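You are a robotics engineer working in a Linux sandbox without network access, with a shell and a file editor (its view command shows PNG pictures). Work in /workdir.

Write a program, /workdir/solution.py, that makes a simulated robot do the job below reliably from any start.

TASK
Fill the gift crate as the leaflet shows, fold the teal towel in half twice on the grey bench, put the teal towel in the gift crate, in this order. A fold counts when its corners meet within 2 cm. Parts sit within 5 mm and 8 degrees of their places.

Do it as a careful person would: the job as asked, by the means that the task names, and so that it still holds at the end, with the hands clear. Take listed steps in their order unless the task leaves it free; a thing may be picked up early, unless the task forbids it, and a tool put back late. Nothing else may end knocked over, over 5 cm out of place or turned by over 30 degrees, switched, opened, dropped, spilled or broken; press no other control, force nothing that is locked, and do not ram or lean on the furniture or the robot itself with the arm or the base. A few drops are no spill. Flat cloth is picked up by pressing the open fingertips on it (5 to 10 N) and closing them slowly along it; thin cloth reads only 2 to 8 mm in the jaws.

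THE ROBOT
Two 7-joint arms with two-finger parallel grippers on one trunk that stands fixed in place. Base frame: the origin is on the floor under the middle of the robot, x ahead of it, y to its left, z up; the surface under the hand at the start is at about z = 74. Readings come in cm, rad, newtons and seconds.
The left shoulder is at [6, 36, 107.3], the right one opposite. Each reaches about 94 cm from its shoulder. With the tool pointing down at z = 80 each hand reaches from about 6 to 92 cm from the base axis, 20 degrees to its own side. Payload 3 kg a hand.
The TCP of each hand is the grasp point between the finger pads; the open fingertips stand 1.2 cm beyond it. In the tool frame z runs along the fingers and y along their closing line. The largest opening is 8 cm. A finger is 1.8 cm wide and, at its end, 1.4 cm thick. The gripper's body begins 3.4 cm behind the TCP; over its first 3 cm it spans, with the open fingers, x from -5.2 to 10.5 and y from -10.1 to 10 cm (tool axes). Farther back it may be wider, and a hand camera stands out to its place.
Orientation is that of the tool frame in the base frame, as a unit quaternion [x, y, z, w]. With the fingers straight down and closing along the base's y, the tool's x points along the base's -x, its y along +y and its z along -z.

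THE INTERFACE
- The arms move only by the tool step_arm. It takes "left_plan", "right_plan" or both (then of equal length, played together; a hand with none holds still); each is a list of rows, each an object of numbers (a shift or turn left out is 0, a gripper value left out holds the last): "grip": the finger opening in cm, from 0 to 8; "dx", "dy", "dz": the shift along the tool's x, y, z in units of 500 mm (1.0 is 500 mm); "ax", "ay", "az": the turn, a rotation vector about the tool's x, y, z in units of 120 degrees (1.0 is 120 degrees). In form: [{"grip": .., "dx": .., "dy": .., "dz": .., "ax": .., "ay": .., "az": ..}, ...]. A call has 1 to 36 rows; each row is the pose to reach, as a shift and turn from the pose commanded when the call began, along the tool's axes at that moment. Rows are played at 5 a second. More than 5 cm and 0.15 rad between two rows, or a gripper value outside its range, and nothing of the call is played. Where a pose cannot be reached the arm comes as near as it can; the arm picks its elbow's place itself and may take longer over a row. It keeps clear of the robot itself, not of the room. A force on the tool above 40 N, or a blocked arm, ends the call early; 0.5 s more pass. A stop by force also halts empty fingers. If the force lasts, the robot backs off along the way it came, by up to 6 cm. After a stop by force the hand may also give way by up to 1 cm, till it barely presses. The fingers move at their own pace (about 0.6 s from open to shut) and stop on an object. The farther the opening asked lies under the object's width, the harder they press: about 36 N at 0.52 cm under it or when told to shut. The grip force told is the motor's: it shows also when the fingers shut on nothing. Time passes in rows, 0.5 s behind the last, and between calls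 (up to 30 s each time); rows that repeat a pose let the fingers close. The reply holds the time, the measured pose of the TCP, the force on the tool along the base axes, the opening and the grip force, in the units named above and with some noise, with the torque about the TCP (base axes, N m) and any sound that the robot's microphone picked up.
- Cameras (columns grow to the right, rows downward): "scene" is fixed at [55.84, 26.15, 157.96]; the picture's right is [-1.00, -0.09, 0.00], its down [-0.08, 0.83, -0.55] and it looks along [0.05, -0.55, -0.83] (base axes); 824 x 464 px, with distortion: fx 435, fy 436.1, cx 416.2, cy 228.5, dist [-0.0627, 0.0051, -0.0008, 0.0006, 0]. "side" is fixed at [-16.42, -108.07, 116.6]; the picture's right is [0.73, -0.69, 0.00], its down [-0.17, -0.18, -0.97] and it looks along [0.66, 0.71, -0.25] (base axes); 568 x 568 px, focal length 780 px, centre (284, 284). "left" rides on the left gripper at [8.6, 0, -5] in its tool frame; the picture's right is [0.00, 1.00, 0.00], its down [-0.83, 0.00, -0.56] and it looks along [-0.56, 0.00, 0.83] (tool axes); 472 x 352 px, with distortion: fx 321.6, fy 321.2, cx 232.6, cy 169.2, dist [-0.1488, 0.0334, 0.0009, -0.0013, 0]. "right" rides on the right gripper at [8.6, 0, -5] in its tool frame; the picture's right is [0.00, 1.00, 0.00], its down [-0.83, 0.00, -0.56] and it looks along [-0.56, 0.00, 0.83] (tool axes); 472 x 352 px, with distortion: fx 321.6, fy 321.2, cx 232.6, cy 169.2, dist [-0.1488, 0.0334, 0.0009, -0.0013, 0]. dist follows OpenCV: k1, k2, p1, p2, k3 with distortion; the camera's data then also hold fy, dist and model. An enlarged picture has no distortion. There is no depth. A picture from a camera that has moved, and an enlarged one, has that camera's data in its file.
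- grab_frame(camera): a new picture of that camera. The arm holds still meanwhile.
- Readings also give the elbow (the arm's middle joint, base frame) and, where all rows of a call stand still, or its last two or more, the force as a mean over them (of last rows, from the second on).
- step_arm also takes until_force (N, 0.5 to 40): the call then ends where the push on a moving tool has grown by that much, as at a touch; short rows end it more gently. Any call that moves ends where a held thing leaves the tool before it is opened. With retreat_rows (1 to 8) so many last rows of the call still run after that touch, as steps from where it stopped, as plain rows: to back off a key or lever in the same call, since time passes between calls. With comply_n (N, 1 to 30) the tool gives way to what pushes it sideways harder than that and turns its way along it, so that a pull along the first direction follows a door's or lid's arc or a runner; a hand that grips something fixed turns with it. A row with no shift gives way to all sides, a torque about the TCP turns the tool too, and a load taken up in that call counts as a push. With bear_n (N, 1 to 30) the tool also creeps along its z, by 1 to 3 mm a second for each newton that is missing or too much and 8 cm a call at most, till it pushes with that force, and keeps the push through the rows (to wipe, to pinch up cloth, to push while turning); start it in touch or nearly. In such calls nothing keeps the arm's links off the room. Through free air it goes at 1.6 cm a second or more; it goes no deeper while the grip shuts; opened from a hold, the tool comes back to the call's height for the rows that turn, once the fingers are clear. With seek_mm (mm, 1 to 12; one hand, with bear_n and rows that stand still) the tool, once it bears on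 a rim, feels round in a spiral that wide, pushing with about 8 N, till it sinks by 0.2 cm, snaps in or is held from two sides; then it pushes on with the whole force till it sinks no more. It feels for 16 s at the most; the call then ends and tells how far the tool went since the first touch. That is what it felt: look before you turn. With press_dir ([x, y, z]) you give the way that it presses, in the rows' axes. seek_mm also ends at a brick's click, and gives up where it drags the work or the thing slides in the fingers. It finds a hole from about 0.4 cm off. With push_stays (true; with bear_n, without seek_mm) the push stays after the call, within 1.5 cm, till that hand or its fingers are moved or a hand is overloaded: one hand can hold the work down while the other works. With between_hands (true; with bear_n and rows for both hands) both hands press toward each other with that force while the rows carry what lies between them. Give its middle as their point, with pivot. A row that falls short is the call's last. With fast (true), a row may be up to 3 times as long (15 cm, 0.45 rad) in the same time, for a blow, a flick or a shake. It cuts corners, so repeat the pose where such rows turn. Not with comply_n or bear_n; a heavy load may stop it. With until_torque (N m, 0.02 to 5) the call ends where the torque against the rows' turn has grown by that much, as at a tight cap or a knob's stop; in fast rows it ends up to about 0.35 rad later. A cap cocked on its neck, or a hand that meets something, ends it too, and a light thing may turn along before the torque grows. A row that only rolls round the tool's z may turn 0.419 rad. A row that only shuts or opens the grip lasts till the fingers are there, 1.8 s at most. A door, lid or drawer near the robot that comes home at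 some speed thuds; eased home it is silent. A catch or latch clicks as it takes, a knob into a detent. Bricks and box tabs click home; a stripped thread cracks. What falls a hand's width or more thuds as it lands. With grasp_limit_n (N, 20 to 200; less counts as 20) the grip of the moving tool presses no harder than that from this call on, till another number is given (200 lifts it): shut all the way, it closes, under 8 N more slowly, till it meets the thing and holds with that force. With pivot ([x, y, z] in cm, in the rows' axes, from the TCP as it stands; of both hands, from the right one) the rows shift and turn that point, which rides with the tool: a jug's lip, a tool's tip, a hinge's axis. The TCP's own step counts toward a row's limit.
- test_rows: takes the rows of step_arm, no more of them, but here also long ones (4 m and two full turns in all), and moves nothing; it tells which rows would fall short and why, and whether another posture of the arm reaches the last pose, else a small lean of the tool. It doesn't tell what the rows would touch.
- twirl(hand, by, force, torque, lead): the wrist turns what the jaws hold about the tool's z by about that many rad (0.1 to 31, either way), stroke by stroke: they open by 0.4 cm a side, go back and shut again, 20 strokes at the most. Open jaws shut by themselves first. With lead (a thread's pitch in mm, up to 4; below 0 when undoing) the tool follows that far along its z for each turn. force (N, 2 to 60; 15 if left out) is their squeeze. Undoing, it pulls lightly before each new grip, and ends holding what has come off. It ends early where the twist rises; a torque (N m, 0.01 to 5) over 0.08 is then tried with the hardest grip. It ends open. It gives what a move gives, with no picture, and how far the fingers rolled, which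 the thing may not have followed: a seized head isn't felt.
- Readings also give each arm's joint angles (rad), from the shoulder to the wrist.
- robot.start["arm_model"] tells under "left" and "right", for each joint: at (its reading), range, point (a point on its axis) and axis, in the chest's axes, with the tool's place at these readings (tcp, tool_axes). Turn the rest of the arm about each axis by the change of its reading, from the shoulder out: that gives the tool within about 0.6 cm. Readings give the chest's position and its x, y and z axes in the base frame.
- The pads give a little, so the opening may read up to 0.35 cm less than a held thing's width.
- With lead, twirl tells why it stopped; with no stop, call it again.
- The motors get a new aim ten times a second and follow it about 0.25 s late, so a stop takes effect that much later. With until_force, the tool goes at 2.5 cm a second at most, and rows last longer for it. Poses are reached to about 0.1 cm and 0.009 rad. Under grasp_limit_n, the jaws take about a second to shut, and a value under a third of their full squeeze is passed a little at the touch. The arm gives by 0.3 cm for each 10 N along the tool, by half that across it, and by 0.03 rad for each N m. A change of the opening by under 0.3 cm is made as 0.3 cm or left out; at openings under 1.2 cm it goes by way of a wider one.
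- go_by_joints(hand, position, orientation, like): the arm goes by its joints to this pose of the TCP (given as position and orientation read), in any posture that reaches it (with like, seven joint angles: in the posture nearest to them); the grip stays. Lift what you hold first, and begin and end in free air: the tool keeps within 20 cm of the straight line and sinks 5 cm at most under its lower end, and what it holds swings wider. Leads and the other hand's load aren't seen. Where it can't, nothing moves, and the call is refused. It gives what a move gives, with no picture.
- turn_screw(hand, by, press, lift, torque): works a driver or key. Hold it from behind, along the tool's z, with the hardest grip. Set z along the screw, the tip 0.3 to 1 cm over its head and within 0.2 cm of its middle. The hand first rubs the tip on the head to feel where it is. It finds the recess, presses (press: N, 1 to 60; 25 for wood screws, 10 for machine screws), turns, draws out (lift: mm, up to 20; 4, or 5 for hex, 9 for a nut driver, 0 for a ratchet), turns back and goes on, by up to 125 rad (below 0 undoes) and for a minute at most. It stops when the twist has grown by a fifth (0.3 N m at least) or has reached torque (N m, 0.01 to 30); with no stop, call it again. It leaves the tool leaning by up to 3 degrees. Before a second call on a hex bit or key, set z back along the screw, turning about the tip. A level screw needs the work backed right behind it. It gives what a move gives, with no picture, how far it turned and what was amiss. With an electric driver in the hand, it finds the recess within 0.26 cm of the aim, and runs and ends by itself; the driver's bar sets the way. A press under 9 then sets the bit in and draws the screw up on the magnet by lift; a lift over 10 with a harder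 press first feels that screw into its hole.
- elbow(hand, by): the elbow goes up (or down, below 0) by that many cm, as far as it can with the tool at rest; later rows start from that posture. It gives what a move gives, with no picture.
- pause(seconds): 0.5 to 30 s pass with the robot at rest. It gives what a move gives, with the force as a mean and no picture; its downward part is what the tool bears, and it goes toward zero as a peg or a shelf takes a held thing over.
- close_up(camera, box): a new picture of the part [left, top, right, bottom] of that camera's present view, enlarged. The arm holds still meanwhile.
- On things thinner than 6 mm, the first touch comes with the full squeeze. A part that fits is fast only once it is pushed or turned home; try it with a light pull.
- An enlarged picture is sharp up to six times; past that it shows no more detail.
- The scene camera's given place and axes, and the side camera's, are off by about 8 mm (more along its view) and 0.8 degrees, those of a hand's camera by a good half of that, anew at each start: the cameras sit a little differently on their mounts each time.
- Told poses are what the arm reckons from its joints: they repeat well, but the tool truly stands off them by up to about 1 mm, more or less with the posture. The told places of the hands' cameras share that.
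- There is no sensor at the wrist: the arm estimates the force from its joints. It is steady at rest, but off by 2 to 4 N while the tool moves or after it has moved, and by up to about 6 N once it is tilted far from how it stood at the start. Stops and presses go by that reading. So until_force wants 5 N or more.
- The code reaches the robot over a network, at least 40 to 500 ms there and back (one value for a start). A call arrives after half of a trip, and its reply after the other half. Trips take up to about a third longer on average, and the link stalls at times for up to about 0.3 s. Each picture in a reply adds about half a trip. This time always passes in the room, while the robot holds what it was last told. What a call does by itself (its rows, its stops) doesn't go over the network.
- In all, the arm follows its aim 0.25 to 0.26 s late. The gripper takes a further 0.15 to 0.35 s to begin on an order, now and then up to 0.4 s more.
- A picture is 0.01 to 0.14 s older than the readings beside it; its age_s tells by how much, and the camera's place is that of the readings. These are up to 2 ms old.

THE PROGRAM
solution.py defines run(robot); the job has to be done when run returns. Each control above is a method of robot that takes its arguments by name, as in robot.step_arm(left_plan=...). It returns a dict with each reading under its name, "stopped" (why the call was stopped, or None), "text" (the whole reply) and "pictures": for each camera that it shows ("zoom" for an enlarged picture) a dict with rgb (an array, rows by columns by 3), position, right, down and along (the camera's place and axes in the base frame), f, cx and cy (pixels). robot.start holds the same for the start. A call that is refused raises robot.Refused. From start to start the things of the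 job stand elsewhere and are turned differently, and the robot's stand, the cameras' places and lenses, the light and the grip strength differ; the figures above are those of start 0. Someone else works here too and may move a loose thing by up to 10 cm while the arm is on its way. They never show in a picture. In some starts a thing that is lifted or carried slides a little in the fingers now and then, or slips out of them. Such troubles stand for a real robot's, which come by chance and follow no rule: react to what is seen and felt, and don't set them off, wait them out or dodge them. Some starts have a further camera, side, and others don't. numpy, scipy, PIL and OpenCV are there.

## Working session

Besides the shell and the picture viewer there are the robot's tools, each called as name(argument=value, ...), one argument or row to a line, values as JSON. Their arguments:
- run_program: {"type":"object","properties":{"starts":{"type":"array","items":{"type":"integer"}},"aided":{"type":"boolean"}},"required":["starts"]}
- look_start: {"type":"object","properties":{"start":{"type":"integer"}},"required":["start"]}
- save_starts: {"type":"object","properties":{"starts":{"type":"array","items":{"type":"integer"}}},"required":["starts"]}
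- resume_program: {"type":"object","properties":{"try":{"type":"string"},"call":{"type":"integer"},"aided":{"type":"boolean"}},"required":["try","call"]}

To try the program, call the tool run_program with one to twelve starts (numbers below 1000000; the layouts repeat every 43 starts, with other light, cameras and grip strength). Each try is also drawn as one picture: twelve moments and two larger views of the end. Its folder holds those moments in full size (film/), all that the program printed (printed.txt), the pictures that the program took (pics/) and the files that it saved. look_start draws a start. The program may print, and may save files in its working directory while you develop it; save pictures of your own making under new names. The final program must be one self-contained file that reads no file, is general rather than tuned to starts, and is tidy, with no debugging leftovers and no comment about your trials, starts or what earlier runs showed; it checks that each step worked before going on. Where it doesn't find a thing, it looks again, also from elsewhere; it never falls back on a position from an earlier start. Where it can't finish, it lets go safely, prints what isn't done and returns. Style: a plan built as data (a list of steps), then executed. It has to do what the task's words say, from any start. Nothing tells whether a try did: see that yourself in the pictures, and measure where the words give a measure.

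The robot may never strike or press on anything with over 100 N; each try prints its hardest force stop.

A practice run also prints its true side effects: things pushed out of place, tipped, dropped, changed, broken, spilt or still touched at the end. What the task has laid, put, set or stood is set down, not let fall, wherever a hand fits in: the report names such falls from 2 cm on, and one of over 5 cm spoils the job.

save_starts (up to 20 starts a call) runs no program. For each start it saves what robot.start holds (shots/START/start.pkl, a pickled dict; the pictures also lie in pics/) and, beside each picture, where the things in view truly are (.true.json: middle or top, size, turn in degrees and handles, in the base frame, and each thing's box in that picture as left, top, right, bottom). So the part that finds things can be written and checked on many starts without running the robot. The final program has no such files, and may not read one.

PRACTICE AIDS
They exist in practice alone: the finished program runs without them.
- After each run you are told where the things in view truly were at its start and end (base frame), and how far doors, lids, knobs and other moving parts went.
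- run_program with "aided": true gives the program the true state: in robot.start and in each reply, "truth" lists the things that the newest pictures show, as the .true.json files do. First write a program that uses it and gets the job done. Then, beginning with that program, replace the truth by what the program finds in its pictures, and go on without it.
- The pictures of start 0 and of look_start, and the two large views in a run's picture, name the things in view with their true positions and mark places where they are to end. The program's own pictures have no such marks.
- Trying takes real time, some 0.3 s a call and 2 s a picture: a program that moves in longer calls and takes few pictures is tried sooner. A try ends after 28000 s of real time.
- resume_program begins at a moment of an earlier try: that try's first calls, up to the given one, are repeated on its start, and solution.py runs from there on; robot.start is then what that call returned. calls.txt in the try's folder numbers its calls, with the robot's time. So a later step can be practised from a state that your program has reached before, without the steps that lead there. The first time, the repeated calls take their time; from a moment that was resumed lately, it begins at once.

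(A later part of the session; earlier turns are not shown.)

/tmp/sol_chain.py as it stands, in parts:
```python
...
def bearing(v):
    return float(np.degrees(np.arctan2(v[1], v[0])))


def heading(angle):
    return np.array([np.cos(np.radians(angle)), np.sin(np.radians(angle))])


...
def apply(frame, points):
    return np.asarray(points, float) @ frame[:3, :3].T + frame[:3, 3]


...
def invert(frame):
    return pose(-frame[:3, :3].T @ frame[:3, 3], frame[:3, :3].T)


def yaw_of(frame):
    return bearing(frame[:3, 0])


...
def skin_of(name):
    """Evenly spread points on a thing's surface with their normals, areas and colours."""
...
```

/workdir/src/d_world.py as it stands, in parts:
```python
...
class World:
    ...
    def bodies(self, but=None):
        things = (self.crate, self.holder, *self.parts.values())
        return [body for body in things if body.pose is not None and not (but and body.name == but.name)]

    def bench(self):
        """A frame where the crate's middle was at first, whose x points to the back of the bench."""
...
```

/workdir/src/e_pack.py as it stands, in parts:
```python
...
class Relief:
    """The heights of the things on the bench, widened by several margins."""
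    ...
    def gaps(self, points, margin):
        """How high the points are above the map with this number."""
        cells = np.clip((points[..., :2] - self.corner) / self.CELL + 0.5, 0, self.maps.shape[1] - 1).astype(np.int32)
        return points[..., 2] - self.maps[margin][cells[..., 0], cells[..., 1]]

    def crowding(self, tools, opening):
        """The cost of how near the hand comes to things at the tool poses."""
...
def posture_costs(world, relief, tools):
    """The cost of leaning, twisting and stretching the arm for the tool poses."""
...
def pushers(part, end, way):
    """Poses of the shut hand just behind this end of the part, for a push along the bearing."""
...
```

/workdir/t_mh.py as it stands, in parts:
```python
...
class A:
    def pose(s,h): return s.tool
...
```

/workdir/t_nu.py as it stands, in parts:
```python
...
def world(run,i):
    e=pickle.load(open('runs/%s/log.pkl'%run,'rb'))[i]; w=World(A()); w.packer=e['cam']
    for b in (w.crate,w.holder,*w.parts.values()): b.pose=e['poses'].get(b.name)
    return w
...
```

```bash
cd /workdir && cat t_nu.py && cat dev/hook.py dev/drop.py dev/packonly.py && cat src/z_run.py && cat mk.sh
```

```text
import pickle,time,sys
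from solution import *
np.set_printoptions(suppress=True,precision=2,linewidth=170)
class A: pass
def world(run,i):
    e=pickle.load(open('runs/%s/log.pkl'%run,'rb'))[i]; w=World(A()); w.packer=e['cam']
    for b in (w.crate,w.holder,*w.parts.values()): b.pose=e['poses'].get(b.name)
    return w
if __name__=='__main__':
  for run,i,n in (('078_start172',44,'scent roller'),('078_start180',50,'scent roller'),('078_start183',31,'shampoo bottle'),('078_start175',59,'scent roller')):
    w=world(run,i); p=w.parts[n]; rl=Relief(w,p); t=time.time(); r=plan_nudge(w,rl,p); C=invert(w.crate.pose)
    print(run,apply(C,p.middle),'%.1fs'%(time.time()-t),r and (apply(C,[x[:3,3] for x in r]).tolist(),twist(w.packer,r[0]),180-tilt_of(r[0])))
    if r:
        d=(r[1]-r[0])[:3,3]; p.pose=shifted(p.pose,d-.5*unit(d)); m=plan_move(w,rl,p); print('  then',apply(C,p.middle),m.cost,m.direct,m.hold is not None and m.hold[:3,3])


# ---- dev hook
import pickle,time,traceback
np.set_printoptions(suppress=True,precision=2,linewidth=170)
NAMES={'gift card':'gift card','hand cream jar':'hand cream jar','lotion bottle':'small lotion bottle','body wash bottle':'small body wash bottle','shampoo bottle':'small shampoo bottle','nail brush carton':'nail brush carton','scent roller':'scent roller','lip balm':'lip balm','soap carton':'guest soap carton','gift crate':'gift crate','holder':'toiletries holder'}
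TR=[];QL=[];LOG=[];TRUTH={};CTX={'t':0,'n':0,'tag':[]}
def say(*a): TR.append('%d|%.0f '%(CTX['n'],CTX['t'])+' '.join(str(x) for x in a))
def _wrap(owner,name,after=None,tag=True):
    g=globals(); old=getattr(owner,name) if owner else g[name]
    def new(*a,**k):
        if tag: CTX['tag'].append(name)
        try: r=old(*a,**k)
        finally:
            if tag: CTX['tag'].pop()
        if after: after(r,*a,**k)
        return r
    if owner: setattr(owner,name,new)
    else: g[name]=new
def _call(r,s,control,**k):
    CTX['n']+=1; CTX['t']=r.get('time',CTX['t'])
    for t in r.get('truth') or []:
        if 'top' not in t: TRUTH[t['name']]=t
    if r.get('stopped') and 'as much' not in r['stopped']: say('  STOP',CTX['tag'][-1:],r['stopped'][:110],*[(r[h+'_position'],r[h+'_elbow'],r[h+'_wrist_force']) for h in HANDS if h+'_plan' in k and 'seek_mm' not in k and 'left the' not in r['stopped']])
    if control=='elbow': say('  elbow',k['hand'])
    for h in HANDS:
        q=r.get(h+'_joint angles')
        if q: QL.append((CTX['n'],CTX['tag'][-1:],control,h,q,r[h+'_elbow'],s.pose(h)))
        if q and abs(q[2]-CTX.get(h,0))>.2 and max(abs(q[2]),abs(CTX.get(h,0)))>.65: CTX[h]=q[2]; say('  q3',h,'%.1f'%q[2],CTX['tag'][-1:],control[:2],'ey%.0f'%r[h+'_elbow'][1],'tw%.0f'%twist(h,s.pose(h)))
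    if 'out of reach' in r.get('text','') and control!='elbow': say('  SHORT',CTX['tag'][-1:])
    if 'seek_mm' in k: say('  SEEK',(r['stopped'] or '')[:80])
_wrap(Arms,'call',_call,False)
def _look(v,w,h): CTX['w']=w; LOG.append(dict(cam=h,tag='/'.join(CTX['tag']),pic=v.picture,T=dict(TRUTH),tool=v.tool,w=w.arms.width(h),t=CTX['t'],n=CTX['n'],mount=v.camera.mount.copy(),poses={b.name:b.pose.copy() for b in w.bodies()}))
_wrap(World,'look',_look,False)
def err(b):
    t=TRUTH.get(NAMES[b.name])
    return 'err %s tilt %.0f/%.0f'%(b.middle-t['centre'],tilt_of(b.pose),t['tilt']) if t and b.pose is not None else 'tilt %.0f'%tilt_of(b.pose) if b.pose is not None else None
def _plan(mv,w,rl,p,held=None,may=True):
    if mv.hold is not None:
        f=lambda F:'tw%d l%d'%(twist(w.packer,F@mv.hold),np.degrees(np.arccos(min(1,-(F@mv.hold)[2,2]))))
        say(p.name[:9],'c%.1f w%.1f'%(mv.cost,mv.width),mv.hold[:3,3]-UP*p.height,f(mv.start),f(mv.goal),('direct' if mv.direct else 'REST')+' REPLAN'*bool(held),'dz%.1f'%(mv.goal[2,3]-w.seat(p)[2,3]))
_wrap(None,'plan_move',_plan)
_wrap(World,'locate',lambda r,w,p:say('  LOCATED',p.name[:9],'crate xy',apply(invert(w.crate.pose),p.middle),'axis',p.pose[:3,2]@w.crate.pose[:3,:3],err(p),'packed'*(p.name in w.packed),'LOG',len(LOG)))
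_wrap(World,'relocate_crate',lambda r,w,h,l=None:say('  RELOCATED crate'))
_wrap(World,'confirm',lambda r,w,p,v:r or say('  unconfirmed',CTX['tag'][-1:],p.name[:9],err(p),'LOG',len(LOG)),False)
_wrap(World,'take_stock',lambda r,w:say('stock',w.packer,'worst',max((length(b.middle[:2]-TRUTH[NAMES[b.name]]['centre'][:2]),b.name) for b in w.bodies()) if TRUTH else ''))
_wrap(None,'measure_hold',lambda r,w,p,h,v,d:(length((r-h)[:3,3])>.4 or abs(r-h)[:3,:3].max()>.04) and say('  hold changed',(r-h)[:3,3],'%.0f deg'%(abs(r-h)[:3,:3].max()*57),err(p)))
_wrap(None,'bring',lambda r,w,rl,p,mv,h:r or say('  LOST',p.name[:9],w.arms.width(w.packer)))
_wrap(None,'pick_up',lambda r,w,p,mv:r is None and say('  not picked'))
_cr=Arms.can_reach
def can_reach(s,goals):
    r=_cr(s,goals)
    if not r: say('  cannot',s.robot.test_rows(**{h+'_plan':s.rows(s.pose(h),p) for h,p in s.paths(goals,shift=40.,turn=1.2).items()})['text'][:130].replace('\n',' '))
    return r
Arms.can_reach=can_reach
#EXTRA
_run=run
def run(robot):
    for t in robot.start.get('truth') or []:
        if 'top' not in t: TRUTH[t['name']]=t
    try: _run(robot)
    except Exception: say(traceback.format_exc()); print(traceback.format_exc()[-300:])
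    finally:
        say('end'); open('trace.txt','w').write('\n'.join(TR)+'\n'); pickle.dump(LOG,open('log.pkl','wb')); pickle.dump(QL,open('q.pkl','wb'))
_wrap(None,'plan_nudge',lambda r,w,rl,p:say('  NUDGE',p.name[:9],r and (apply(invert(w.crate.pose),[t[:3,3] for t in r]).tolist().__repr__()[:0],*apply(invert(w.crate.pose),[t[:3,3] for t in r]),'tw%.0f'%twist(w.packer,r[0]),'lean %.0f'%(180-tilt_of(r[0])))))
_mv=Arms.move; _br=bring; DR={}
def bring(world,relief,part,move,hold):
    if 'rng' not in DR: DR['rng']=np.random.default_rng(int(abs(world.arms.robot.start['left_position'][0])*100)); DR['who']=set(DR['rng'].choice(list(PARTS)[1:],NDROP,replace=False))
    DR['now']=part.name in DR['who']; DR['who'].discard(part.name); DR['w']=move.width
    return _br(world,relief,part,move,hold)
def _move(s,hand,*frames,**k):
    if DR.get('now') and len(frames)>2:
        DR['now']=False; P=s.paths({hand:frames},None,3.2)[hand]; n=max(1,int(len(P)*DR['rng'].uniform(.0,.75)))
        say('  DROP at',n,'of',len(P)); s.play({hand:P[:n]+[(f,min(8,DR['w']+1)) for f,_ in P[n:n+3]]}); s.grip(hand,0); return 'dropped'
    return _mv(s,hand,*frames,**k)
Arms.move=_move
NDROP=3

PLAN=PLAN[:[s.goal for s in PLAN].index('check the filled crate')+1]
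_lk=World.look
def _look2(w,h):
    if CTX['t']>1100: raise Failed('dev time cap')
    return _lk(w,h)
World.look=_look2
# ---------------------------------------------------------------- the plan

Step = namedtuple("Step", "goal action arguments", defaults=[()])
SPREAD = Step("spread the towel", spread_towel)
PLAN = [
    Step("find the things", World.survey),
    *(Step(f"put the {name} in its place", pack, (name,)) for name in PARTS),
    Step("check the filled crate", check_packing),
    Step("choose a place for folding", prepare_bench),
    SPREAD,
    Step("fold the towel in half", fold_towel, (1,)),
    Step("fold it in half again", fold_towel, (2,)),
    Step("push the towel to the crate's side", line_up_towel),
    Step("check that its corners meet", check_corners),
    Step("put the towel in the crate", stow_towel),
    Step("check that it lies inside", check_towel),
    Step("check that its corners still meet", check_corners, (CRATE_FLOOR,)),
]
MOST_REDOS = 6                              # how often a spoiled fold is spread out and begun again


def execute(world, plan):
    """Does the steps in their order; returns what went wrong and the steps that are not done."""
    number, redos, flaws = 0, 0, []
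    while number < len(plan):
        try:
            plan[number].action(world, *plan[number].arguments)
        except (Spoiled, Failed, world.arms.robot.Refused) as trouble:
            if isinstance(trouble, Spoiled) and redos < MOST_REDOS:
                number, redos = plan.index(SPREAD), redos + 1
                continue
            flaws.append(str(trouble))
            if not isinstance(trouble, Inexact):
                break
        number += 1
    return flaws, plan[number:]


def clear_hands(world):
    """Sets down whatever the hands still hold, and takes them out of the way."""
    arms = world.arms
    for hand in HANDS:
        if arms.readings[hand + "_finger_force"] > 5:
            arms.move(hand, at_height(arms.pose(hand), BENCH_Z + 2), shift=0.8, until_force=8)
            arms.grip(hand, min(arms.width(hand) + 2, 8))
    for hand in HANDS:
        world.park(hand)


def run(robot):
    world = World(Arms(robot))
    try:
        flaws, undone = execute(world, PLAN)
    finally:
        clear_hands(world)
    for flaw in flaws:
        print(f"Trouble: {flaw}.")
    print("Not done: " + "; ".join(step.goal for step in undone) if undone else "All steps were carried out.")
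#!/bin/bash
# mk.sh LINES start...
n=$1; shift
for s in "$@"; do (mkdir -p /tmp/m$s/v; cd /tmp/m$s; OMP_NUM_THREADS=1 timeout 550 python /workdir/mock.py $s 2>&1 | grep -v cloth | tail -n 3 | cut -c1-200; grep -v -e 'sheet err' -e RESULT -e stock -e sight trace.txt | cut -d' ' -f2- | sed 's/open.*//' | cut -c1-130 | head -$n )  > /tmp/m$s.out & done; wait
for s in "$@"; do echo == $s; cat /tmp/m$s.out; done
```

```bash
cd /workdir && cat src/a_core.py src/d_world.py
```

```text
"""Fills the gift crate, folds the teal towel twice and lays it in the crate.

Lengths are in cm, angles in degrees, and poses are 4 x 4 matrices in the base frame.
"""
from collections import namedtuple
from contextlib import suppress
from functools import lru_cache
from itertools import combinations, permutations, product

import cv2
import numpy as np
from scipy.ndimage import minimum_filter
from scipy.spatial.transform import Rotation

BENCH_Z = 74.0
HANDS = ("left", "right")
SIGN = {"left": 1, "right": -1}
SHOULDER = {"left": np.array([6.0, 36.0, 107.3]), "right": np.array([6.0, -36.0, 107.3])}
UP = np.array([0.0, 0.0, 1.0])
FINGERS_DOWN = np.diag([-1.0, 1.0, -1.0])
TIP = 1.2                                   # fingertips beyond the TCP
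LENS = np.array([8.6, 0.0, -5.0])           # hand camera, tool frame
SIGHT = np.array([-0.48, 0.0, 0.877])       # where it sees best


class Failed(Exception):
    """A step cannot be finished."""


# ---------------------------------------------------------------- geometry

def unit(v):
    v = np.asarray(v, float)
    return v / np.maximum(np.linalg.norm(v, axis=-1, keepdims=True), 1e-9)


def length(v):
    return float(np.linalg.norm(v))


def wrap(angle, period=360.0):
    return (angle + period / 2) % period - period / 2


def bearing(v):
    return float(np.degrees(np.arctan2(v[1], v[0])))


def heading(angle):
    return np.array([np.cos(np.radians(angle)), np.sin(np.radians(angle))])


def spin(vector):
    """Rotation matrix of a rotation vector in rad."""
    return cv2.Rodrigues(np.asarray(vector, float))[0]


def spin_vector(matrix):
    return Rotation.from_matrix(matrix).as_rotvec()


def about(axis, angle):
    return spin(np.eye(3)["xyz".index(axis)] * np.radians(angle))


def pose(position=(0, 0, 0), axes=np.eye(3)):
    out = np.eye(4)
    out[:3, :3], out[:3, 3] = axes, position
    return out


def standing(xy, z, yaw):
    return pose([xy[0], xy[1], z], about("z", yaw))


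def tool_axes(yaw, pitch=0.0, roll=0.0):
    """Fingers down with the camera looking toward yaw; pitch leans the fingers that way."""
    return about("z", yaw) @ about("x", roll) @ about("y", -pitch) @ FINGERS_DOWN


def shifted(frame, shift):
    return pose(frame[:3, 3] + shift, frame[:3, :3])


def at_height(frame, z):
    return shifted(frame, UP * (z - frame[2, 3]))


def apply(frame, points):
    return np.asarray(points, float) @ frame[:3, :3].T + frame[:3, 3]


def apply_each(frames, points):
    return points @ frames[:, :3, :3].transpose(0, 2, 1) + frames[:, None, :3, 3]


def invert(frame):
    return pose(-frame[:3, :3].T @ frame[:3, 3], frame[:3, :3].T)


def yaw_of(frame):
    return bearing(frame[:3, 0])


def tilt_of(frame):
    return float(np.degrees(np.arccos(np.clip(frame[2, 2], -1, 1))))


# ---------------------------------------------------------------- shapes of the things

Solid = namedtuple("Solid", "round centre half colour bevel")


def box(x, y, z, colour):
    span = np.sort(np.array([x, y, z], float), axis=1)
    return Solid(False, span.mean(1), (span[:, 1] - span[:, 0]) / 2, colour, 0.0)


def cylinder(radius, z, colour, bevel=0.0, at=(0.0, 0.0)):
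    return Solid(True, np.array([*at, (z[0] + z[1]) / 2]),
                 np.array([radius, radius, (z[1] - z[0]) / 2]), colour, bevel)


def carton(thick, wide, tall, colour):
    return [box((-thick / 2, thick / 2), (-wide / 2, wide / 2), (0, tall), colour)]


def bottle(colour):
    return [cylinder(1.6, (0, 5.5), colour, 0.25), cylinder(1.6, (5.5, 7.15), colour, 0.9),
            cylinder(1.1, (7.15, 8.8), "cap", 0.15)]


class Body:
    """A rigid thing made of boxes and cylinders; its origin is the middle of its underside."""

    def __init__(self, name, solids, frame=None, rims=()):
        self.name, self.solids, self.pose, self.rims = name, solids, frame, list(rims)
        self.round = solids[0].round
        self.half = solids[0].half
        self.height = max(s.centre[2] + s.half[2] for s in solids)

    def at(self, frame):
        return Body(self.name, self.solids, frame, self.rims)

    @property
    def middle(self):
        return apply(self.pose, UP * self.height / 2)

    def turned(self, axes):
        """The pose after a turn about the middle, given in the body's own axes."""
        return self.pose @ pose(UP * self.height / 2, axes) @ pose(-UP * self.height / 2)

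    def distance(self, points):
        """Signed distance of the points from the surface."""
        local = apply(invert(self.pose), points)
        nearest = np.inf
        for solid in self.solids:
            p = np.abs(local - solid.centre)
            if solid.round:
                q = np.stack([np.hypot(p[..., 0], p[..., 1]), p[..., 2]], -1) - solid.half[1:]
            else:
                q = p - solid.half
            outside = np.linalg.norm(np.maximum(q, 0), axis=-1)
            nearest = np.minimum(nearest, outside + np.minimum(q.max(-1), 0))
        return nearest


# name: solids, place in the crate (x toward the card slot, y to the left), place in the holder
Part = namedtuple("Part", "solids seat stock")
PARTS = {
    "gift card": Part(carton(0.3, 6.0, 9.0, "orange"), (16.6, 0.0, 2.8), (14.8, 0.0)),
    "hand cream jar": Part([cylinder(2.2, (0, 4.4), "pink", 0.25)], (12.48, -7.4, 1.0), (-12.9, 2.7)),
    "lotion bottle": Part(bottle("white"), (12.48, -1.7, 1.0), (3.8, 3.2)),
    "body wash bottle": Part(bottle("black"), (12.48, 3.2, 1.0), (9.5, 0.0)),
    "shampoo bottle": Part(bottle("green"), (12.48, 8.1, 1.0), (3.8, -3.2)),
    "nail brush carton": Part(carton(2.0, 5.6, 5.2, "blue"), (6.47, -7.1, 1.0), (-7.1, -2.5)),
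    "lip balm": Part([cylinder(0.95, (0, 6.6), "red", 0.15)], (6.47, 1.7, 1.0), (-12.9, -4.0)),
    "scent roller": Part([cylinder(0.95, (0, 8.0), "purple", 0.15)], (6.47, -1.9, 1.0), (-7.1, 4.2)),
    "soap carton": Part(carton(2.2, 5.8, 6.2, "yellow"), (6.47, 7.0, 1.0), (-1.9, 0.0)),
}
CARD = "gift card"
SEAM = {"hand cream jar": 1.1, "lip balm": 2.05, "scent roller": 2.0}       # below the top
CRATE_FLOOR, INSERT_TOP, CRATE_TOP = 0.6, 3.0, 5.0
BAY = np.array([[-16.7, -10.5], [3.7, 10.5]])       # the towel's compartment
HOLDER_FLOOR, HOLDER_TOP = 0.4, 1.6


def pocket(part, xy, z, play, colour):
    """The rim of the pocket that takes the part."""
    foot = part.solids[0]
    return Solid(foot.round, np.array([*xy, z]), (foot.half + play) * (1, 1, 0), colour, 0.0)


def make_crate():
    walls = (0, CRATE_TOP)
    solids = [box((-17.3, 15.9), (-11.1, 11.1), (0, CRATE_FLOOR), "wood"),
              box((-17.3, 15.9), (-11.1, -10.5), walls, "wood"),
              box((-17.3, 15.9), (10.5, 11.1), walls, "wood"),
              box((-17.3, -16.7), (-11.1, 11.1), walls, "wood"),
              box((15.3, 15.9), (-11.1, 11.1), walls, "wood"),
              box((15.9, 17.3), (-4.0, 4.0), walls, "wood"),
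              box((3.7, 4.27), (-10.5, 10.5), (0, 3.6), "wood"),
              box((4.27, 15.3), (-10.5, 10.5), (0, INSERT_TOP), "insert")]
    rims = [pocket(part, part.seat[:2], 2.76, 0.08, "insert") for name, part in PARTS.items() if name != CARD]
    return Body("gift crate", solids, rims=rims)


def make_holder():
    solids = [box((-15.85, 15.85), (-5.8, 5.8), (0, HOLDER_TOP), "holder"),
              box((13.85, 15.85), (-5.8, 5.8), (0, 3.4), "holder")]
    rims = [pocket(part, part.stock, HOLDER_TOP, 0.2, "holder") for name, part in PARTS.items() if name != CARD]
    return Body("holder", solids, rims=rims)


def make_hand(opening, frame=np.eye(4), slack=0.0):
    solids = [box((-2.2, 2.2), (-10.1, 10.1), (-5.0, -3.4), "hand"),
              box((-3.2, 3.2), (-10.1, 10.1), (-11.0, -5.0), "hand"),
              box((-5.7, -3.2), (-2.0, 2.0), (-9.2, -4.6), "hand"),
              box((7.2, 11.8), (-1.8, 1.8), (-10.0, -5.2), "hand"),
              box((-4.5, 4.5), (-4.5, 4.5), (-20.0, -11.0), "hand")]
    for side, (z, thick) in product((-1, 1), (((-0.2, TIP), 1.45), ((-1.5, -0.2), 2.0), ((-3.4, -1.5), 2.8))):
        solids.append(box((-0.9, 0.9), (side * opening / 2, side * (opening / 2 + thick)), z, "hand"))
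    if slack:
        solids = [s._replace(half=s.half + slack) for s in solids[5:]]
    return Body("hand", solids, frame)


@lru_cache(None)
def hand_skin(opening):
    """Points on the faces of the hand that can lead a move, in the tool frame."""
    points = []
    for solid in make_hand(opening).solids:
        step = 0.45 if solid.half[0] < 1 else 1.0 if solid.centre[2] > -11 else 1.8
        axes = [np.linspace(-h, h, int(np.ceil(2 * h / step)) + 1) for h in solid.half]
        grid = np.stack(np.meshgrid(*axes), -1).reshape(-1, 3)
        leading = np.isclose(np.abs(grid[:, 0]), solid.half[0]) | np.isclose(grid[:, 2], solid.half[2])
        points.append(grid[leading] + solid.centre)
    return np.vstack(points)


@lru_cache(None)
def skin_of(name):
    """Evenly spread points on a thing's surface with their normals, areas and colours."""
    body = make_crate() if name == "gift crate" else Body(name, PARTS[name].solids)
    step = 2.2 if name == "gift crate" else 0.33 * (body.half[1] * body.height) ** 0.4
    patches = []

    def spread(half):
        count = max(1, round(2 * half / step))
        return (np.arange(count) * 2 + 1 - count) * half / count, 2 * half / count

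    for solid in body.solids:
        (xs, dx), (ys, dy), (zs, dz) = (spread(half) for half in solid.half)
        if solid.round:
            arcs, arc = spread(np.pi * solid.half[0])
            ring = [np.append(heading(np.degrees(a / solid.half[0])), 0) for a in arcs]
            found = [(out * solid.half[0] + UP * z, out, arc * dz) for out, z in product(ring, zs)]
            found += [(np.array([x, y, end * solid.half[2]]), UP * end, dx * dy)
                      for x, y, end in product(xs, ys, (-1, 1)) if np.hypot(x, y) < solid.half[0]]
        else:
            found = []
            for axis, end in product(range(3), (-1, 1)):
                spans = [[end * solid.half[k]] if k == axis else span for k, span in enumerate((xs, ys, zs))]
                area = dx * dy * dz / (dx, dy, dz)[axis]
                found += [(np.array(point), np.eye(3)[axis] * end, area) for point in product(*spans)]
        patches += [(point + solid.centre, normal, area, solid.colour) for point, normal, area in found]
    points, normals, areas, colours = (np.array(column) for column in zip(*patches))
    bare = body.at(np.eye(4)).distance(points + 0.05 * normals) > 0.02
    if name == "gift crate":
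        bare &= normals[:, 2] > 0.5
    return points[bare], normals[bare], areas[bare], colours[bare]


def hit_depth(solid, origin, rays):
    """How far each ray goes until it meets the solid (body frame)."""
    origin = origin - solid.centre
    with np.errstate(all="ignore"):
        a, b = (-solid.half - origin) / rays, (solid.half - origin) / rays
        near, far = np.minimum(a, b), np.maximum(a, b)
        if solid.round:
            square, along = (rays[:, :2] ** 2).sum(1), rays[:, :2] @ origin[:2]
            root = np.sqrt(along ** 2 - square * (origin[:2] @ origin[:2] - solid.half[0] ** 2))
            near[:, :2], far[:, :2] = ((-along - root) / square)[:, None], ((root - along) / square)[:, None]
        enter, leave = near.max(1), far.min(1)
        return np.where((enter < leave) & (enter > 0), enter, np.inf)


def cast(bodies, origin, rays):
    """Depth, colour name and body number (-1: the bench) of what each ray meets first."""
    depth = np.where(rays[:, 2] < -1e-6, (BENCH_Z - origin[2]) / np.minimum(rays[:, 2], -1e-6), 1e3)
    colour, owner = np.full(len(rays), "bench", "U8"), np.full(len(rays), -1)
    for number, body in enumerate(bodies):
        start, local = apply(invert(body.pose), origin), rays @ body.pose[:3, :3]
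        for solid in body.solids:
            way = solid.centre - start
            near = np.flatnonzero((local @ way) ** 2 > way @ way - solid.half @ solid.half)
            if len(near):
                hit = hit_depth(solid, start, local[near])
                first = hit < depth[near]
                near = near[first]
                depth[near], colour[near], owner[near] = hit[first], solid.colour, number
    return depth, colour, owner


# ---------------------------------------------------------------- what stands where

SEARCH_LEVELS = (0.0, HOLDER_FLOOR, 1.0, HOLDER_TOP, INSERT_TOP)


class World:
    """The things on the bench as they were last seen, and the ways of looking for them."""

    def __init__(self, arms):
        self.arms, self.cameras = arms, {hand: Camera() for hand in HANDS}
        self.crate, self.holder = make_crate(), make_holder()
        self.parts = {name: Body(name, part.solids) for name, part in PARTS.items()}
        self.packed, self.misses, self.packer, self.just_found = set(), [], None, None
        self.middle = self.front = self.site = self.towel_spot = self.skew = None
        self.open_sides = {}                # for each fold, the way from its crease to the edges that meet

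    def bodies(self, but=None):
        things = (self.crate, self.holder, *self.parts.values())
        return [body for body in things if body.pose is not None and not (but and body.name == but.name)]

    def bench(self):
        """A frame where the crate's middle was at first, whose x points to the back of the bench."""
        if self.middle is not None:
            return self.middle
        yaw, place = yaw_of(self.crate.pose), self.crate.pose[:3, 3]
        yaw += 180 * (abs(wrap(yaw - bearing(place))) > 90)
        if self.holder.pose is not None:
            yaw += wrap(yaw_of(self.holder.pose) - yaw, 180) / 2
        return standing(place, BENCH_Z, yaw)

    def leaflet(self):
        """A leaning board in front of where the leaflet stands, behind the crate and the holder."""
        bench = self.bench()
        back = max(apply(invert(bench) @ body.pose, [(-end, 0, 0), (end, 0, 0)])[:, 0].max()
                   for body, end in ((self.crate, 17.3), (self.holder, 16.0)) if body.pose is not None)
        board = box((0, 20), (-62, 28), (0, 33), "bench")
        return Body("leaflet", [board], bench @ pose((back + 3.0, 0, 0), about("y", 36)))

    def on_bench(self, origin, rays):
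        """How far inside the range where the job's things can be the rays meet the bench."""
        hits = origin + rays * (BENCH_Z - origin[2]) / np.minimum(rays[:, 2:], -1e-3)
        x, y, _ = apply(invert(self.bench()), hits).T
        return np.minimum(34 - np.abs(x), 65 - np.abs(y))

    def seat(self, part):
        return self.crate.pose @ pose(PARTS[part.name].seat)

    def is_seated(self, part):
        off = invert(self.seat(part)) @ part.pose
        turned = 0 if part.round else abs(wrap(yaw_of(off), 180))
        return length(off[:2, 3]) < 0.6 and abs(off[2, 3]) < 0.45 and max(tilt_of(off), turned) < 7

    def note(self, part):
        """Parts in their places ride with the crate from now on."""
        self.packed.discard(part.name)
        if self.is_seated(part):
            self.packed.add(part.name)
            part.pose = self.seat(part)

    def put_crate(self, frame):
        self.crate.pose = frame
        for name in self.packed:
            self.parts[name].pose = self.seat(self.parts[name])

    def parking(self, hand):
        left = 46 if self.crate.pose is None else min(self.bench()[1, 3] + 52, 46)
        return pose((46, left, 111) if hand == "left" else (42, -56, 111), tool_axes(0))

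    def park(self, hand):
        """Takes the open hand up and out of the other's way."""
        if length((self.arms.pose(hand) - self.parking(hand))[:3, 3]) > 3:
            self.arms.travel(hand, self.parking(hand), 8)
            if self.arms.is_wound(hand):
                self.arms.unwind(hand)

    # ------------------------------------------------------------ looking

    def look(self, hand):
        picture = self.arms.call("grab_frame", camera=hand)["pictures"][hand]
        return View(picture, self.cameras[hand], self.arms.pose(hand), self.arms.width(hand))

    def look_closely(self, hand, target, radius):
        view = self.look(hand)
        middle, half = view.project(target[None])[0], radius / length(target - view.position) * view.focal * (1, 0.75)
        corners = np.clip([middle - half, middle + half], 0, view.size)
        picture = self.arms.call("close_up", camera=hand, box=corners.ravel().tolist())["pictures"]["zoom"]
        return View(picture, view.camera, view.tool, self.arms.width(hand))

    def look_around(self, hand, target, distance, turns, steepest=-20):
        views = []
        for turn in turns:
            self.arms.travel(hand, viewpoint(hand, target, distance, turn, steepest))
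            views.append(self.look(hand))
        return views

    def survey(self):
        """Finds the crate, the holder and the parts."""
        for reach, side, pitch in ((44, 22, -8), (46, 16, 15), (34, 30, -20)):
            views = []
            for hand, y in zip(HANDS, (side, -side)):
                self.arms.travel(hand, pose((reach, y, 114), tool_axes(0, pitch)), 8)
                views.append(self.look(hand))
            if self.find_crate(views):
                middle = apply(self.bench(), (0, -11, 0))
                self.packer = min(HANDS, key=lambda hand: length(middle - SHOULDER[hand]))
                self.park(other(self.packer))
                if self.calibrate(self.packer, views):
                    break
        else:
            raise Failed("the crate was not found")
        self.take_stock()
        self.middle = self.bench()

    def find_crate(self, views):
        found = search(self.crate, views, [], lambda origin, rays: 1, [0.0], False)
        if found and found[0][1] > 50 * len(views):
            self.put_crate(found[0][0])
            return True
        return False

    def calibrate(self, hand, earlier=()):
        """Learns how the hand's camera sits on its mount from views of the crate."""
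        camera, middle = self.cameras[hand], self.crate.pose[:3, 3] + UP * 3
        turns = (-65, 0, 65) if hand == self.packer else SIGN[hand] * np.array((-70, -25, 20))
        views = self.look_around(hand, middle, 38, turns)
        views += self.look_around(hand, apply(self.bench(), (0, -16, 4)), 42, (35, -35)) * (hand == self.packer)
        earlier = [view for view in earlier if view.camera is camera]
        for chosen in (views + earlier, views):
            camera.mount = np.zeros(6)
            share = align(self.crate, chosen, self.bodies(self.crate), freedom(self.crate.pose),
                          (2, 1, 0.5, 0.25, 0.25), camera)
            self.put_crate(self.crate.pose)
            camera.calibrated = share > 0.65
            if camera.calibrated or not self.find_crate(views):
                break
        return camera.calibrated

    def follow_crate(self, views):
        """Brings the crate's pose up to date if it is near where it was."""
        crate = self.crate.at(self.crate.pose)
        share = align(crate, views, self.bodies(crate), freedom(crate.pose, slide=0.5, turn=0.03))
        if share > 0.4:
            self.put_crate(crate.pose)
        return share > 0.4

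    def relocate_crate(self, hand, load=None):
        """Finds the crate anew; load is the part that the hand holds meanwhile."""
        if load:
            hold = invert(load.pose) @ self.arms.pose(hand)
            self.arms.move(hand, at_height(self.arms.pose(hand), SAFE_Z + 6))
        for distance, turns in ((40, (-30, 30)), (52, (-50, 0, 50))):
            views = self.look_around(hand, self.crate.pose[:3, 3], distance, turns)
            for view in views if load else ():
                view.in_front.append(load.at(view.tool @ invert(hold)))
            if self.follow_crate(views) or (self.find_crate(views) and self.follow_crate(views)):
                return views
        raise Failed("the crate was not found again")

    def find_holder(self, views):
        """Tries the poses that pairs of parts in their pockets would give the holder."""
        loose = [part for part in self.parts.values() if part.pose is not None and part.name not in self.packed]
        stock = np.array([(*PARTS[part.name].stock, 0) for part in loose])
        seen = np.array([(*part.pose[:2, 3], BENCH_Z) for part in loose])
        guesses = []
        for a, b in combinations(range(len(loose)), 2):
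            axes = about("z", bearing(seen[b] - seen[a]) - bearing(stock[b] - stock[a]))
            frame = pose((seen[a] + seen[b] - axes @ (stock[a] + stock[b])) / 2, axes)
            guesses.append((np.minimum(np.linalg.norm(apply(frame, stock) - seen, axis=1), 1.5).sum(), frame))
        frames = [frame for _, frame in sorted(guesses, key=lambda guess: guess[0])[:2]]
        best = 0.3
        for frame in frames + [self.holder.pose] * (self.holder.pose is not None):
            holder = self.holder.at(frame)
            share = align(holder, views, self.bodies(holder), freedom(frame, slide=0.7, turn=0.05))
            if share > best:
                best, self.holder.pose = share, holder.pose

    def take_stock(self):
        """Finds the parts that stand to the right of the crate; the least colourful ones come last."""
        views = self.look_around(self.packer, apply(self.bench(), (0, -22, 4)), 42, (-35, 35))
        order = sorted(self.parts.values(), key=lambda part: {"black": 1, "white": 2}.get(part.solids[0].colour, 0))
        for part in order:
            self.find(part, views, False)
        self.find_holder(views)
        for part in order:
            if part.pose is None or self.stand(part, views) < 0.35:
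                self.locate(part)

    def levels(self, part):
        """The heights on which the part can rest where it is, the likeliest first."""
        foot = np.append(part.middle[:2], BENCH_Z + 0.3)
        if self.crate.distance(foot) < 0 or length((self.seat(part) - part.pose)[:2, 3]) < 1:
            return PARTS[part.name].seat[2], CRATE_FLOOR, INSERT_TOP
        if self.holder.pose is None or self.holder.distance(foot) < 0:
            return HOLDER_FLOOR, HOLDER_TOP
        return 0.0,

    def stand(self, part, views):
        """Aligns a part that is known to stand upright."""
        part.pose = standing(part.middle, BENCH_Z + self.levels(part)[0], yaw_of(part.pose))
        return align(part, views, self.bodies(part), freedom(part.pose))

    def settle(self, part, views):
        """Aligns the part freely, and rests it on a level if it all but stands or lies there."""
        others = self.bodies(part)
        share = align(part, views, others, freedom(part.pose, 1.0, 1.0, 0.2, 0.2), (0.8, 0.4, 0.2, 0.2))
        up, middle = part.pose[2, :3], part.middle
        sides = [UP, -UP, unit(up * (1, 1, 0))] if part.round else [*np.eye(3), *-np.eye(3)]
        side = max(sides, key=lambda side: side @ up)
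        axes = Rotation.align_vectors([UP], [part.pose[:3, :3] @ side])[0].as_matrix() @ part.pose[:3, :3]
        rise, best = length(side * (*part.half[:2], part.height / 2)), share - 0.1 * (side @ up > 0.985)
        for level in self.levels(part) if side @ up > 0.85 else ():
            lift = BENCH_Z + level + rise - middle[2]
            resting = part.at(pose(middle + UP * lift, axes) @ pose(-UP * part.height / 2))
            fit = align(resting, views, others, freedom(resting.pose), (0.4, 0.2)) if abs(lift) < 1.1 else 0.0
            if fit - 0.05 * abs(lift) > best:
                best, share, part.pose = fit - 0.05 * abs(lift), fit, resting.pose
        return share

    def find(self, part, views, tumbled):
        """Searches the views for the part; a tumbled one may lie in any way."""
        others, best, tried = self.bodies(part), 0.0, []
        found = search(part, views, others, self.on_bench, SEARCH_LEVELS[:5 if tumbled else 2], tumbled)
        for frame, score in found:
            if score < 0.4 * found[0][1] or any(np.abs(frame - old)[:3, 2:].max() < 0.25 for old in tried):
                continue
            tried.append(frame)
            fitted = part.at(frame)
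            share = self.settle(fitted, views) if tumbled else self.stand(fitted, views)
            turn = upturn(fitted, views, others) if tumbled and len(part.solids) == 1 else 0
            if turn:
                fitted.pose = fitted.turned(about("x", turn))
                share = self.settle(fitted, views)
            colours, cover = agreement(fitted, views, others)
            quality = share ** 2 * (colours + 0.4) * cover ** 0.5
            if share > 0.35 and colours > -0.2 and quality > best:
                best, part.pose = quality, fitted.pose
        if best:
            self.note(part)
        return best > 0

    def confirm(self, part, views):
        """Refines the part's pose and says whether it still is where it was."""
        fitted = part.at(part.pose)
        share = align(fitted, views, self.bodies(part), freedom(part.pose, slide=0.3, turn=0.06))
        if share < 0.5 or length(fitted.middle - part.middle) > 0.8:
            return False
        part.pose = fitted.pose
        return True

    def locate(self, part):
        """Looks for the part round its last place, then farther off, and checks its neighbours too."""
        bench = self.bench()
        near = apply(bench, (0, -22, 3)) if part.pose is None else np.append(part.middle[:2], BENCH_Z + 3)
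        elsewhere = [apply(bench, (x, y, 2)) for x, y in ((0, -26), (-4, 0), (0, 24), (0, -46), (16, -12))]
        self.packed.discard(part.name)
        for spot, distance in [(near, 32)] + [(spot, 46) for spot in elsewhere]:
            for _ in range(2):
                views = self.look_around(self.packer, spot, distance, (-60, 60), 0)
                views += self.look_around(self.packer, spot, distance, (0,))
                self.review(views, part)
                if not self.find(part, views, True):
                    break
                if distance < 40 and length(part.middle - spot) < 9:
                    self.just_found = part
                    return
                spot, distance = part.middle, 32
        raise Failed(f"the {part.name} was not found")

    def review(self, views, sought):
        """Checks the other things that the views show."""
        def shown(body):
            return sum(len(visible_edges(view, body, self.bodies(body))[0]) for view in views)

        if shown(self.crate) > 300 and not self.follow_crate(views):
            self.relocate_crate(self.packer)
        for part in self.parts.values():
            if part is not sought and part.pose is not None and part.name not in self.packed:
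                if shown(part) > 30 and not self.confirm(part, views):
                    self.find(part, views, True)
        self.find_holder(views)
```

```bash
cd /workdir && cat > t_nu2.py <<'E'
from t_nu import *
w=world('078_start183',31); p=w.parts['shampoo bottle']; rl=Relief(w,p); C=invert(w.crate.pose)
for b in w.bodies(): print(b.name,apply(C,b.middle),(C@b.pose)[:3,2] if b is p else '%.0f'%yaw_of(C@b.pose))
print('bench',C@w.bench(), w.packer)
part=p; relief=rl; world=w
points, normals = skin_of(part.name)[:2]
core, halves = apply(part.pose, points - 0.5 * normals), (*part.half[:2], part.height / 2)
level_axes = [k for k in range(2 * part.round, 3) if abs(part.pose[2, k]) < 0.5]
for (slant, price), k, sense in product(((0, 0), (-6, 1), (6, 1), (-40, 4), (40, 4)), level_axes, (1, -1)):
    axis = sense * part.pose[:3, k]
    way = bearing(axis) + slant
    out, tools = np.append(heading(way), 0), pushers(part, part.middle - axis * halves[k], way)
    a=posture_costs(world, relief, tools); b=relief.crowding(tools, 0.0)
    print(slant,sense,np.isfinite(a).sum(),np.isfinite(b).sum(),(a+b).min(),[round(float(relief.gaps(core+out*d,0).min()),1) for d in (0,1,2,4,8,12,16)])
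E
python t_nu2.py; tail -n 12 runs/078_start183/trace.txt | cut -c1-170; ls runs/078_start183 runs/078_start183/film | head -30
```

```text
gift crate [0.  0.  2.5] -0
holder [ -0.82 -20.     1.7 ] 0
gift card [16.6  0.   7.3] -0
hand cream jar [12.48 -7.4   3.2 ] -0
lotion bottle [12.48 -1.7   5.4 ] -0
body wash bottle [12.48  3.2   5.4 ] -0
shampoo bottle [  6.6  -12.64   2.33] [ 1.  0. -0.]
nail brush carton [-13.59 -28.52   2.6 ] -103
lip balm [ -7.99 -21.7    3.7 ] 47
scent roller [ -7.98 -15.87   4.4 ] 121
soap carton [ -2.74 -19.95   3.5 ] 1
bench [[ 1. -0.  0. -0.]
 [ 0.  1.  0. -0.]
 [-0. -0.  1. -0.]
 [ 0.  0.  0.  1.]] right
0 1 230 15 0.8423396620677108 [-2.4, -2.4, -2.4, -2.4, -2.4, -2.4, -7.1]
0 -1 240 23 0.7318917165644623 [-2.4, -2.4, -2.4, -2.4, -2.4, -2.4, -2.4]
-6 1 230 12 0.6812914671346889 [-2.4, -2.4, 0.4, -1.2, -1.8, -2.1, -7.0]
-6 -1 240 10 1.6868246957163424 [-2.4, -2.4, -2.4, -2.8, -3.4, -4.1, -4.1]
6 1 230 5 1.4002763797356377 [-2.4, -2.4, -2.4, -2.8, -3.4, -4.1, -7.0]
6 -1 240 13 1.7777512795384791 [-2.4, -2.4, 0.4, 0.4, 0.0, -6.2, -6.8]
-40 1 160 0 inf [-2.4, 0.0, -0.3, -1.8, -2.5, -2.1, -2.5]
-40 -1 180 0 inf [-2.4, -3.4, -4.1, -3.7, -2.0, 0.3, 0.3]
40 1 160 46 0.46206532417569146 [-2.4, -3.4, -4.1, -3.8, -4.1, -4.1, -10.5]
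40 -1 180 0 inf [-2.4, 0.0, -0.3, -0.7, -5.7, -5.3, -5.7]
119|245   LOCATED shampoo b crate xy [  6.58 -12.65   2.34] axis [ 1.  0. -0.] err [-0.01  0.01  0.04] tilt 90/90  LOG 35
125|261   LOCATED shampoo b crate xy [  6.58 -12.65   2.32] axis [ 1.  0. -0.] err [0.02 0.01 0.02] tilt 90/90  LOG 38
131|276   LOCATED shampoo b crate xy [  6.57 -12.64   2.33] axis [ 1. -0. -0.] err [0.   0.01 0.03] tilt 90/90  LOG 41
138|295   LOCATED shampoo b crate xy [  6.58 -12.65   2.3 ] axis [ 1. -0. -0.] err [-0. -0. -0.] tilt 90/90  LOG 44
144|311   LOCATED shampoo b crate xy [  6.59 -12.65   2.28] axis [ 1. -0. -0.] err [ 0.02 -0.02 -0.02] tilt 90/90  LOG 47
150|328   LOCATED shampoo b crate xy [  6.59 -12.64   2.3 ] axis [ 1.  0. -0.] err [0.02 0.01 0.  ] tilt 90/90  LOG 50
157|347   LOCATED shampoo b crate xy [  6.6  -12.66   2.31] axis [ 1. -0. -0.] err [ 0.01 -0.02  0.01] tilt 90/90  LOG 53
163|362   LOCATED shampoo b crate xy [  6.59 -12.65   2.32] axis [ 1. -0. -0.] err [0.01 0.02 0.02] tilt 90/90  LOG 56
169|377   LOCATED shampoo b crate xy [  6.57 -12.65   2.36] axis [ 1.  0. -0.] err [-0.02 -0.    0.06] tilt 90/90  LOG 59
175|392   LOCATED shampoo b crate xy [  6.58 -12.65   2.31] axis [ 1. -0. -0.] err [0.   0.01 0.01] tilt 90/90  LOG 62
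177|399   elbow right
178|400 end
runs/078_start183:
calls.txt
film
film.png
log.pkl
pics
printed.txt
q.pkl
solution.py
trace.txt

runs/078_start183/film:
00_0s.png
01_18s.png
02_47s.png
03_79s.png
04_98s.png
05_119s.png
06_155s.png
07_185s.png
08_221s.png
09_269s.png
10_338s.png
11_400s.png
```

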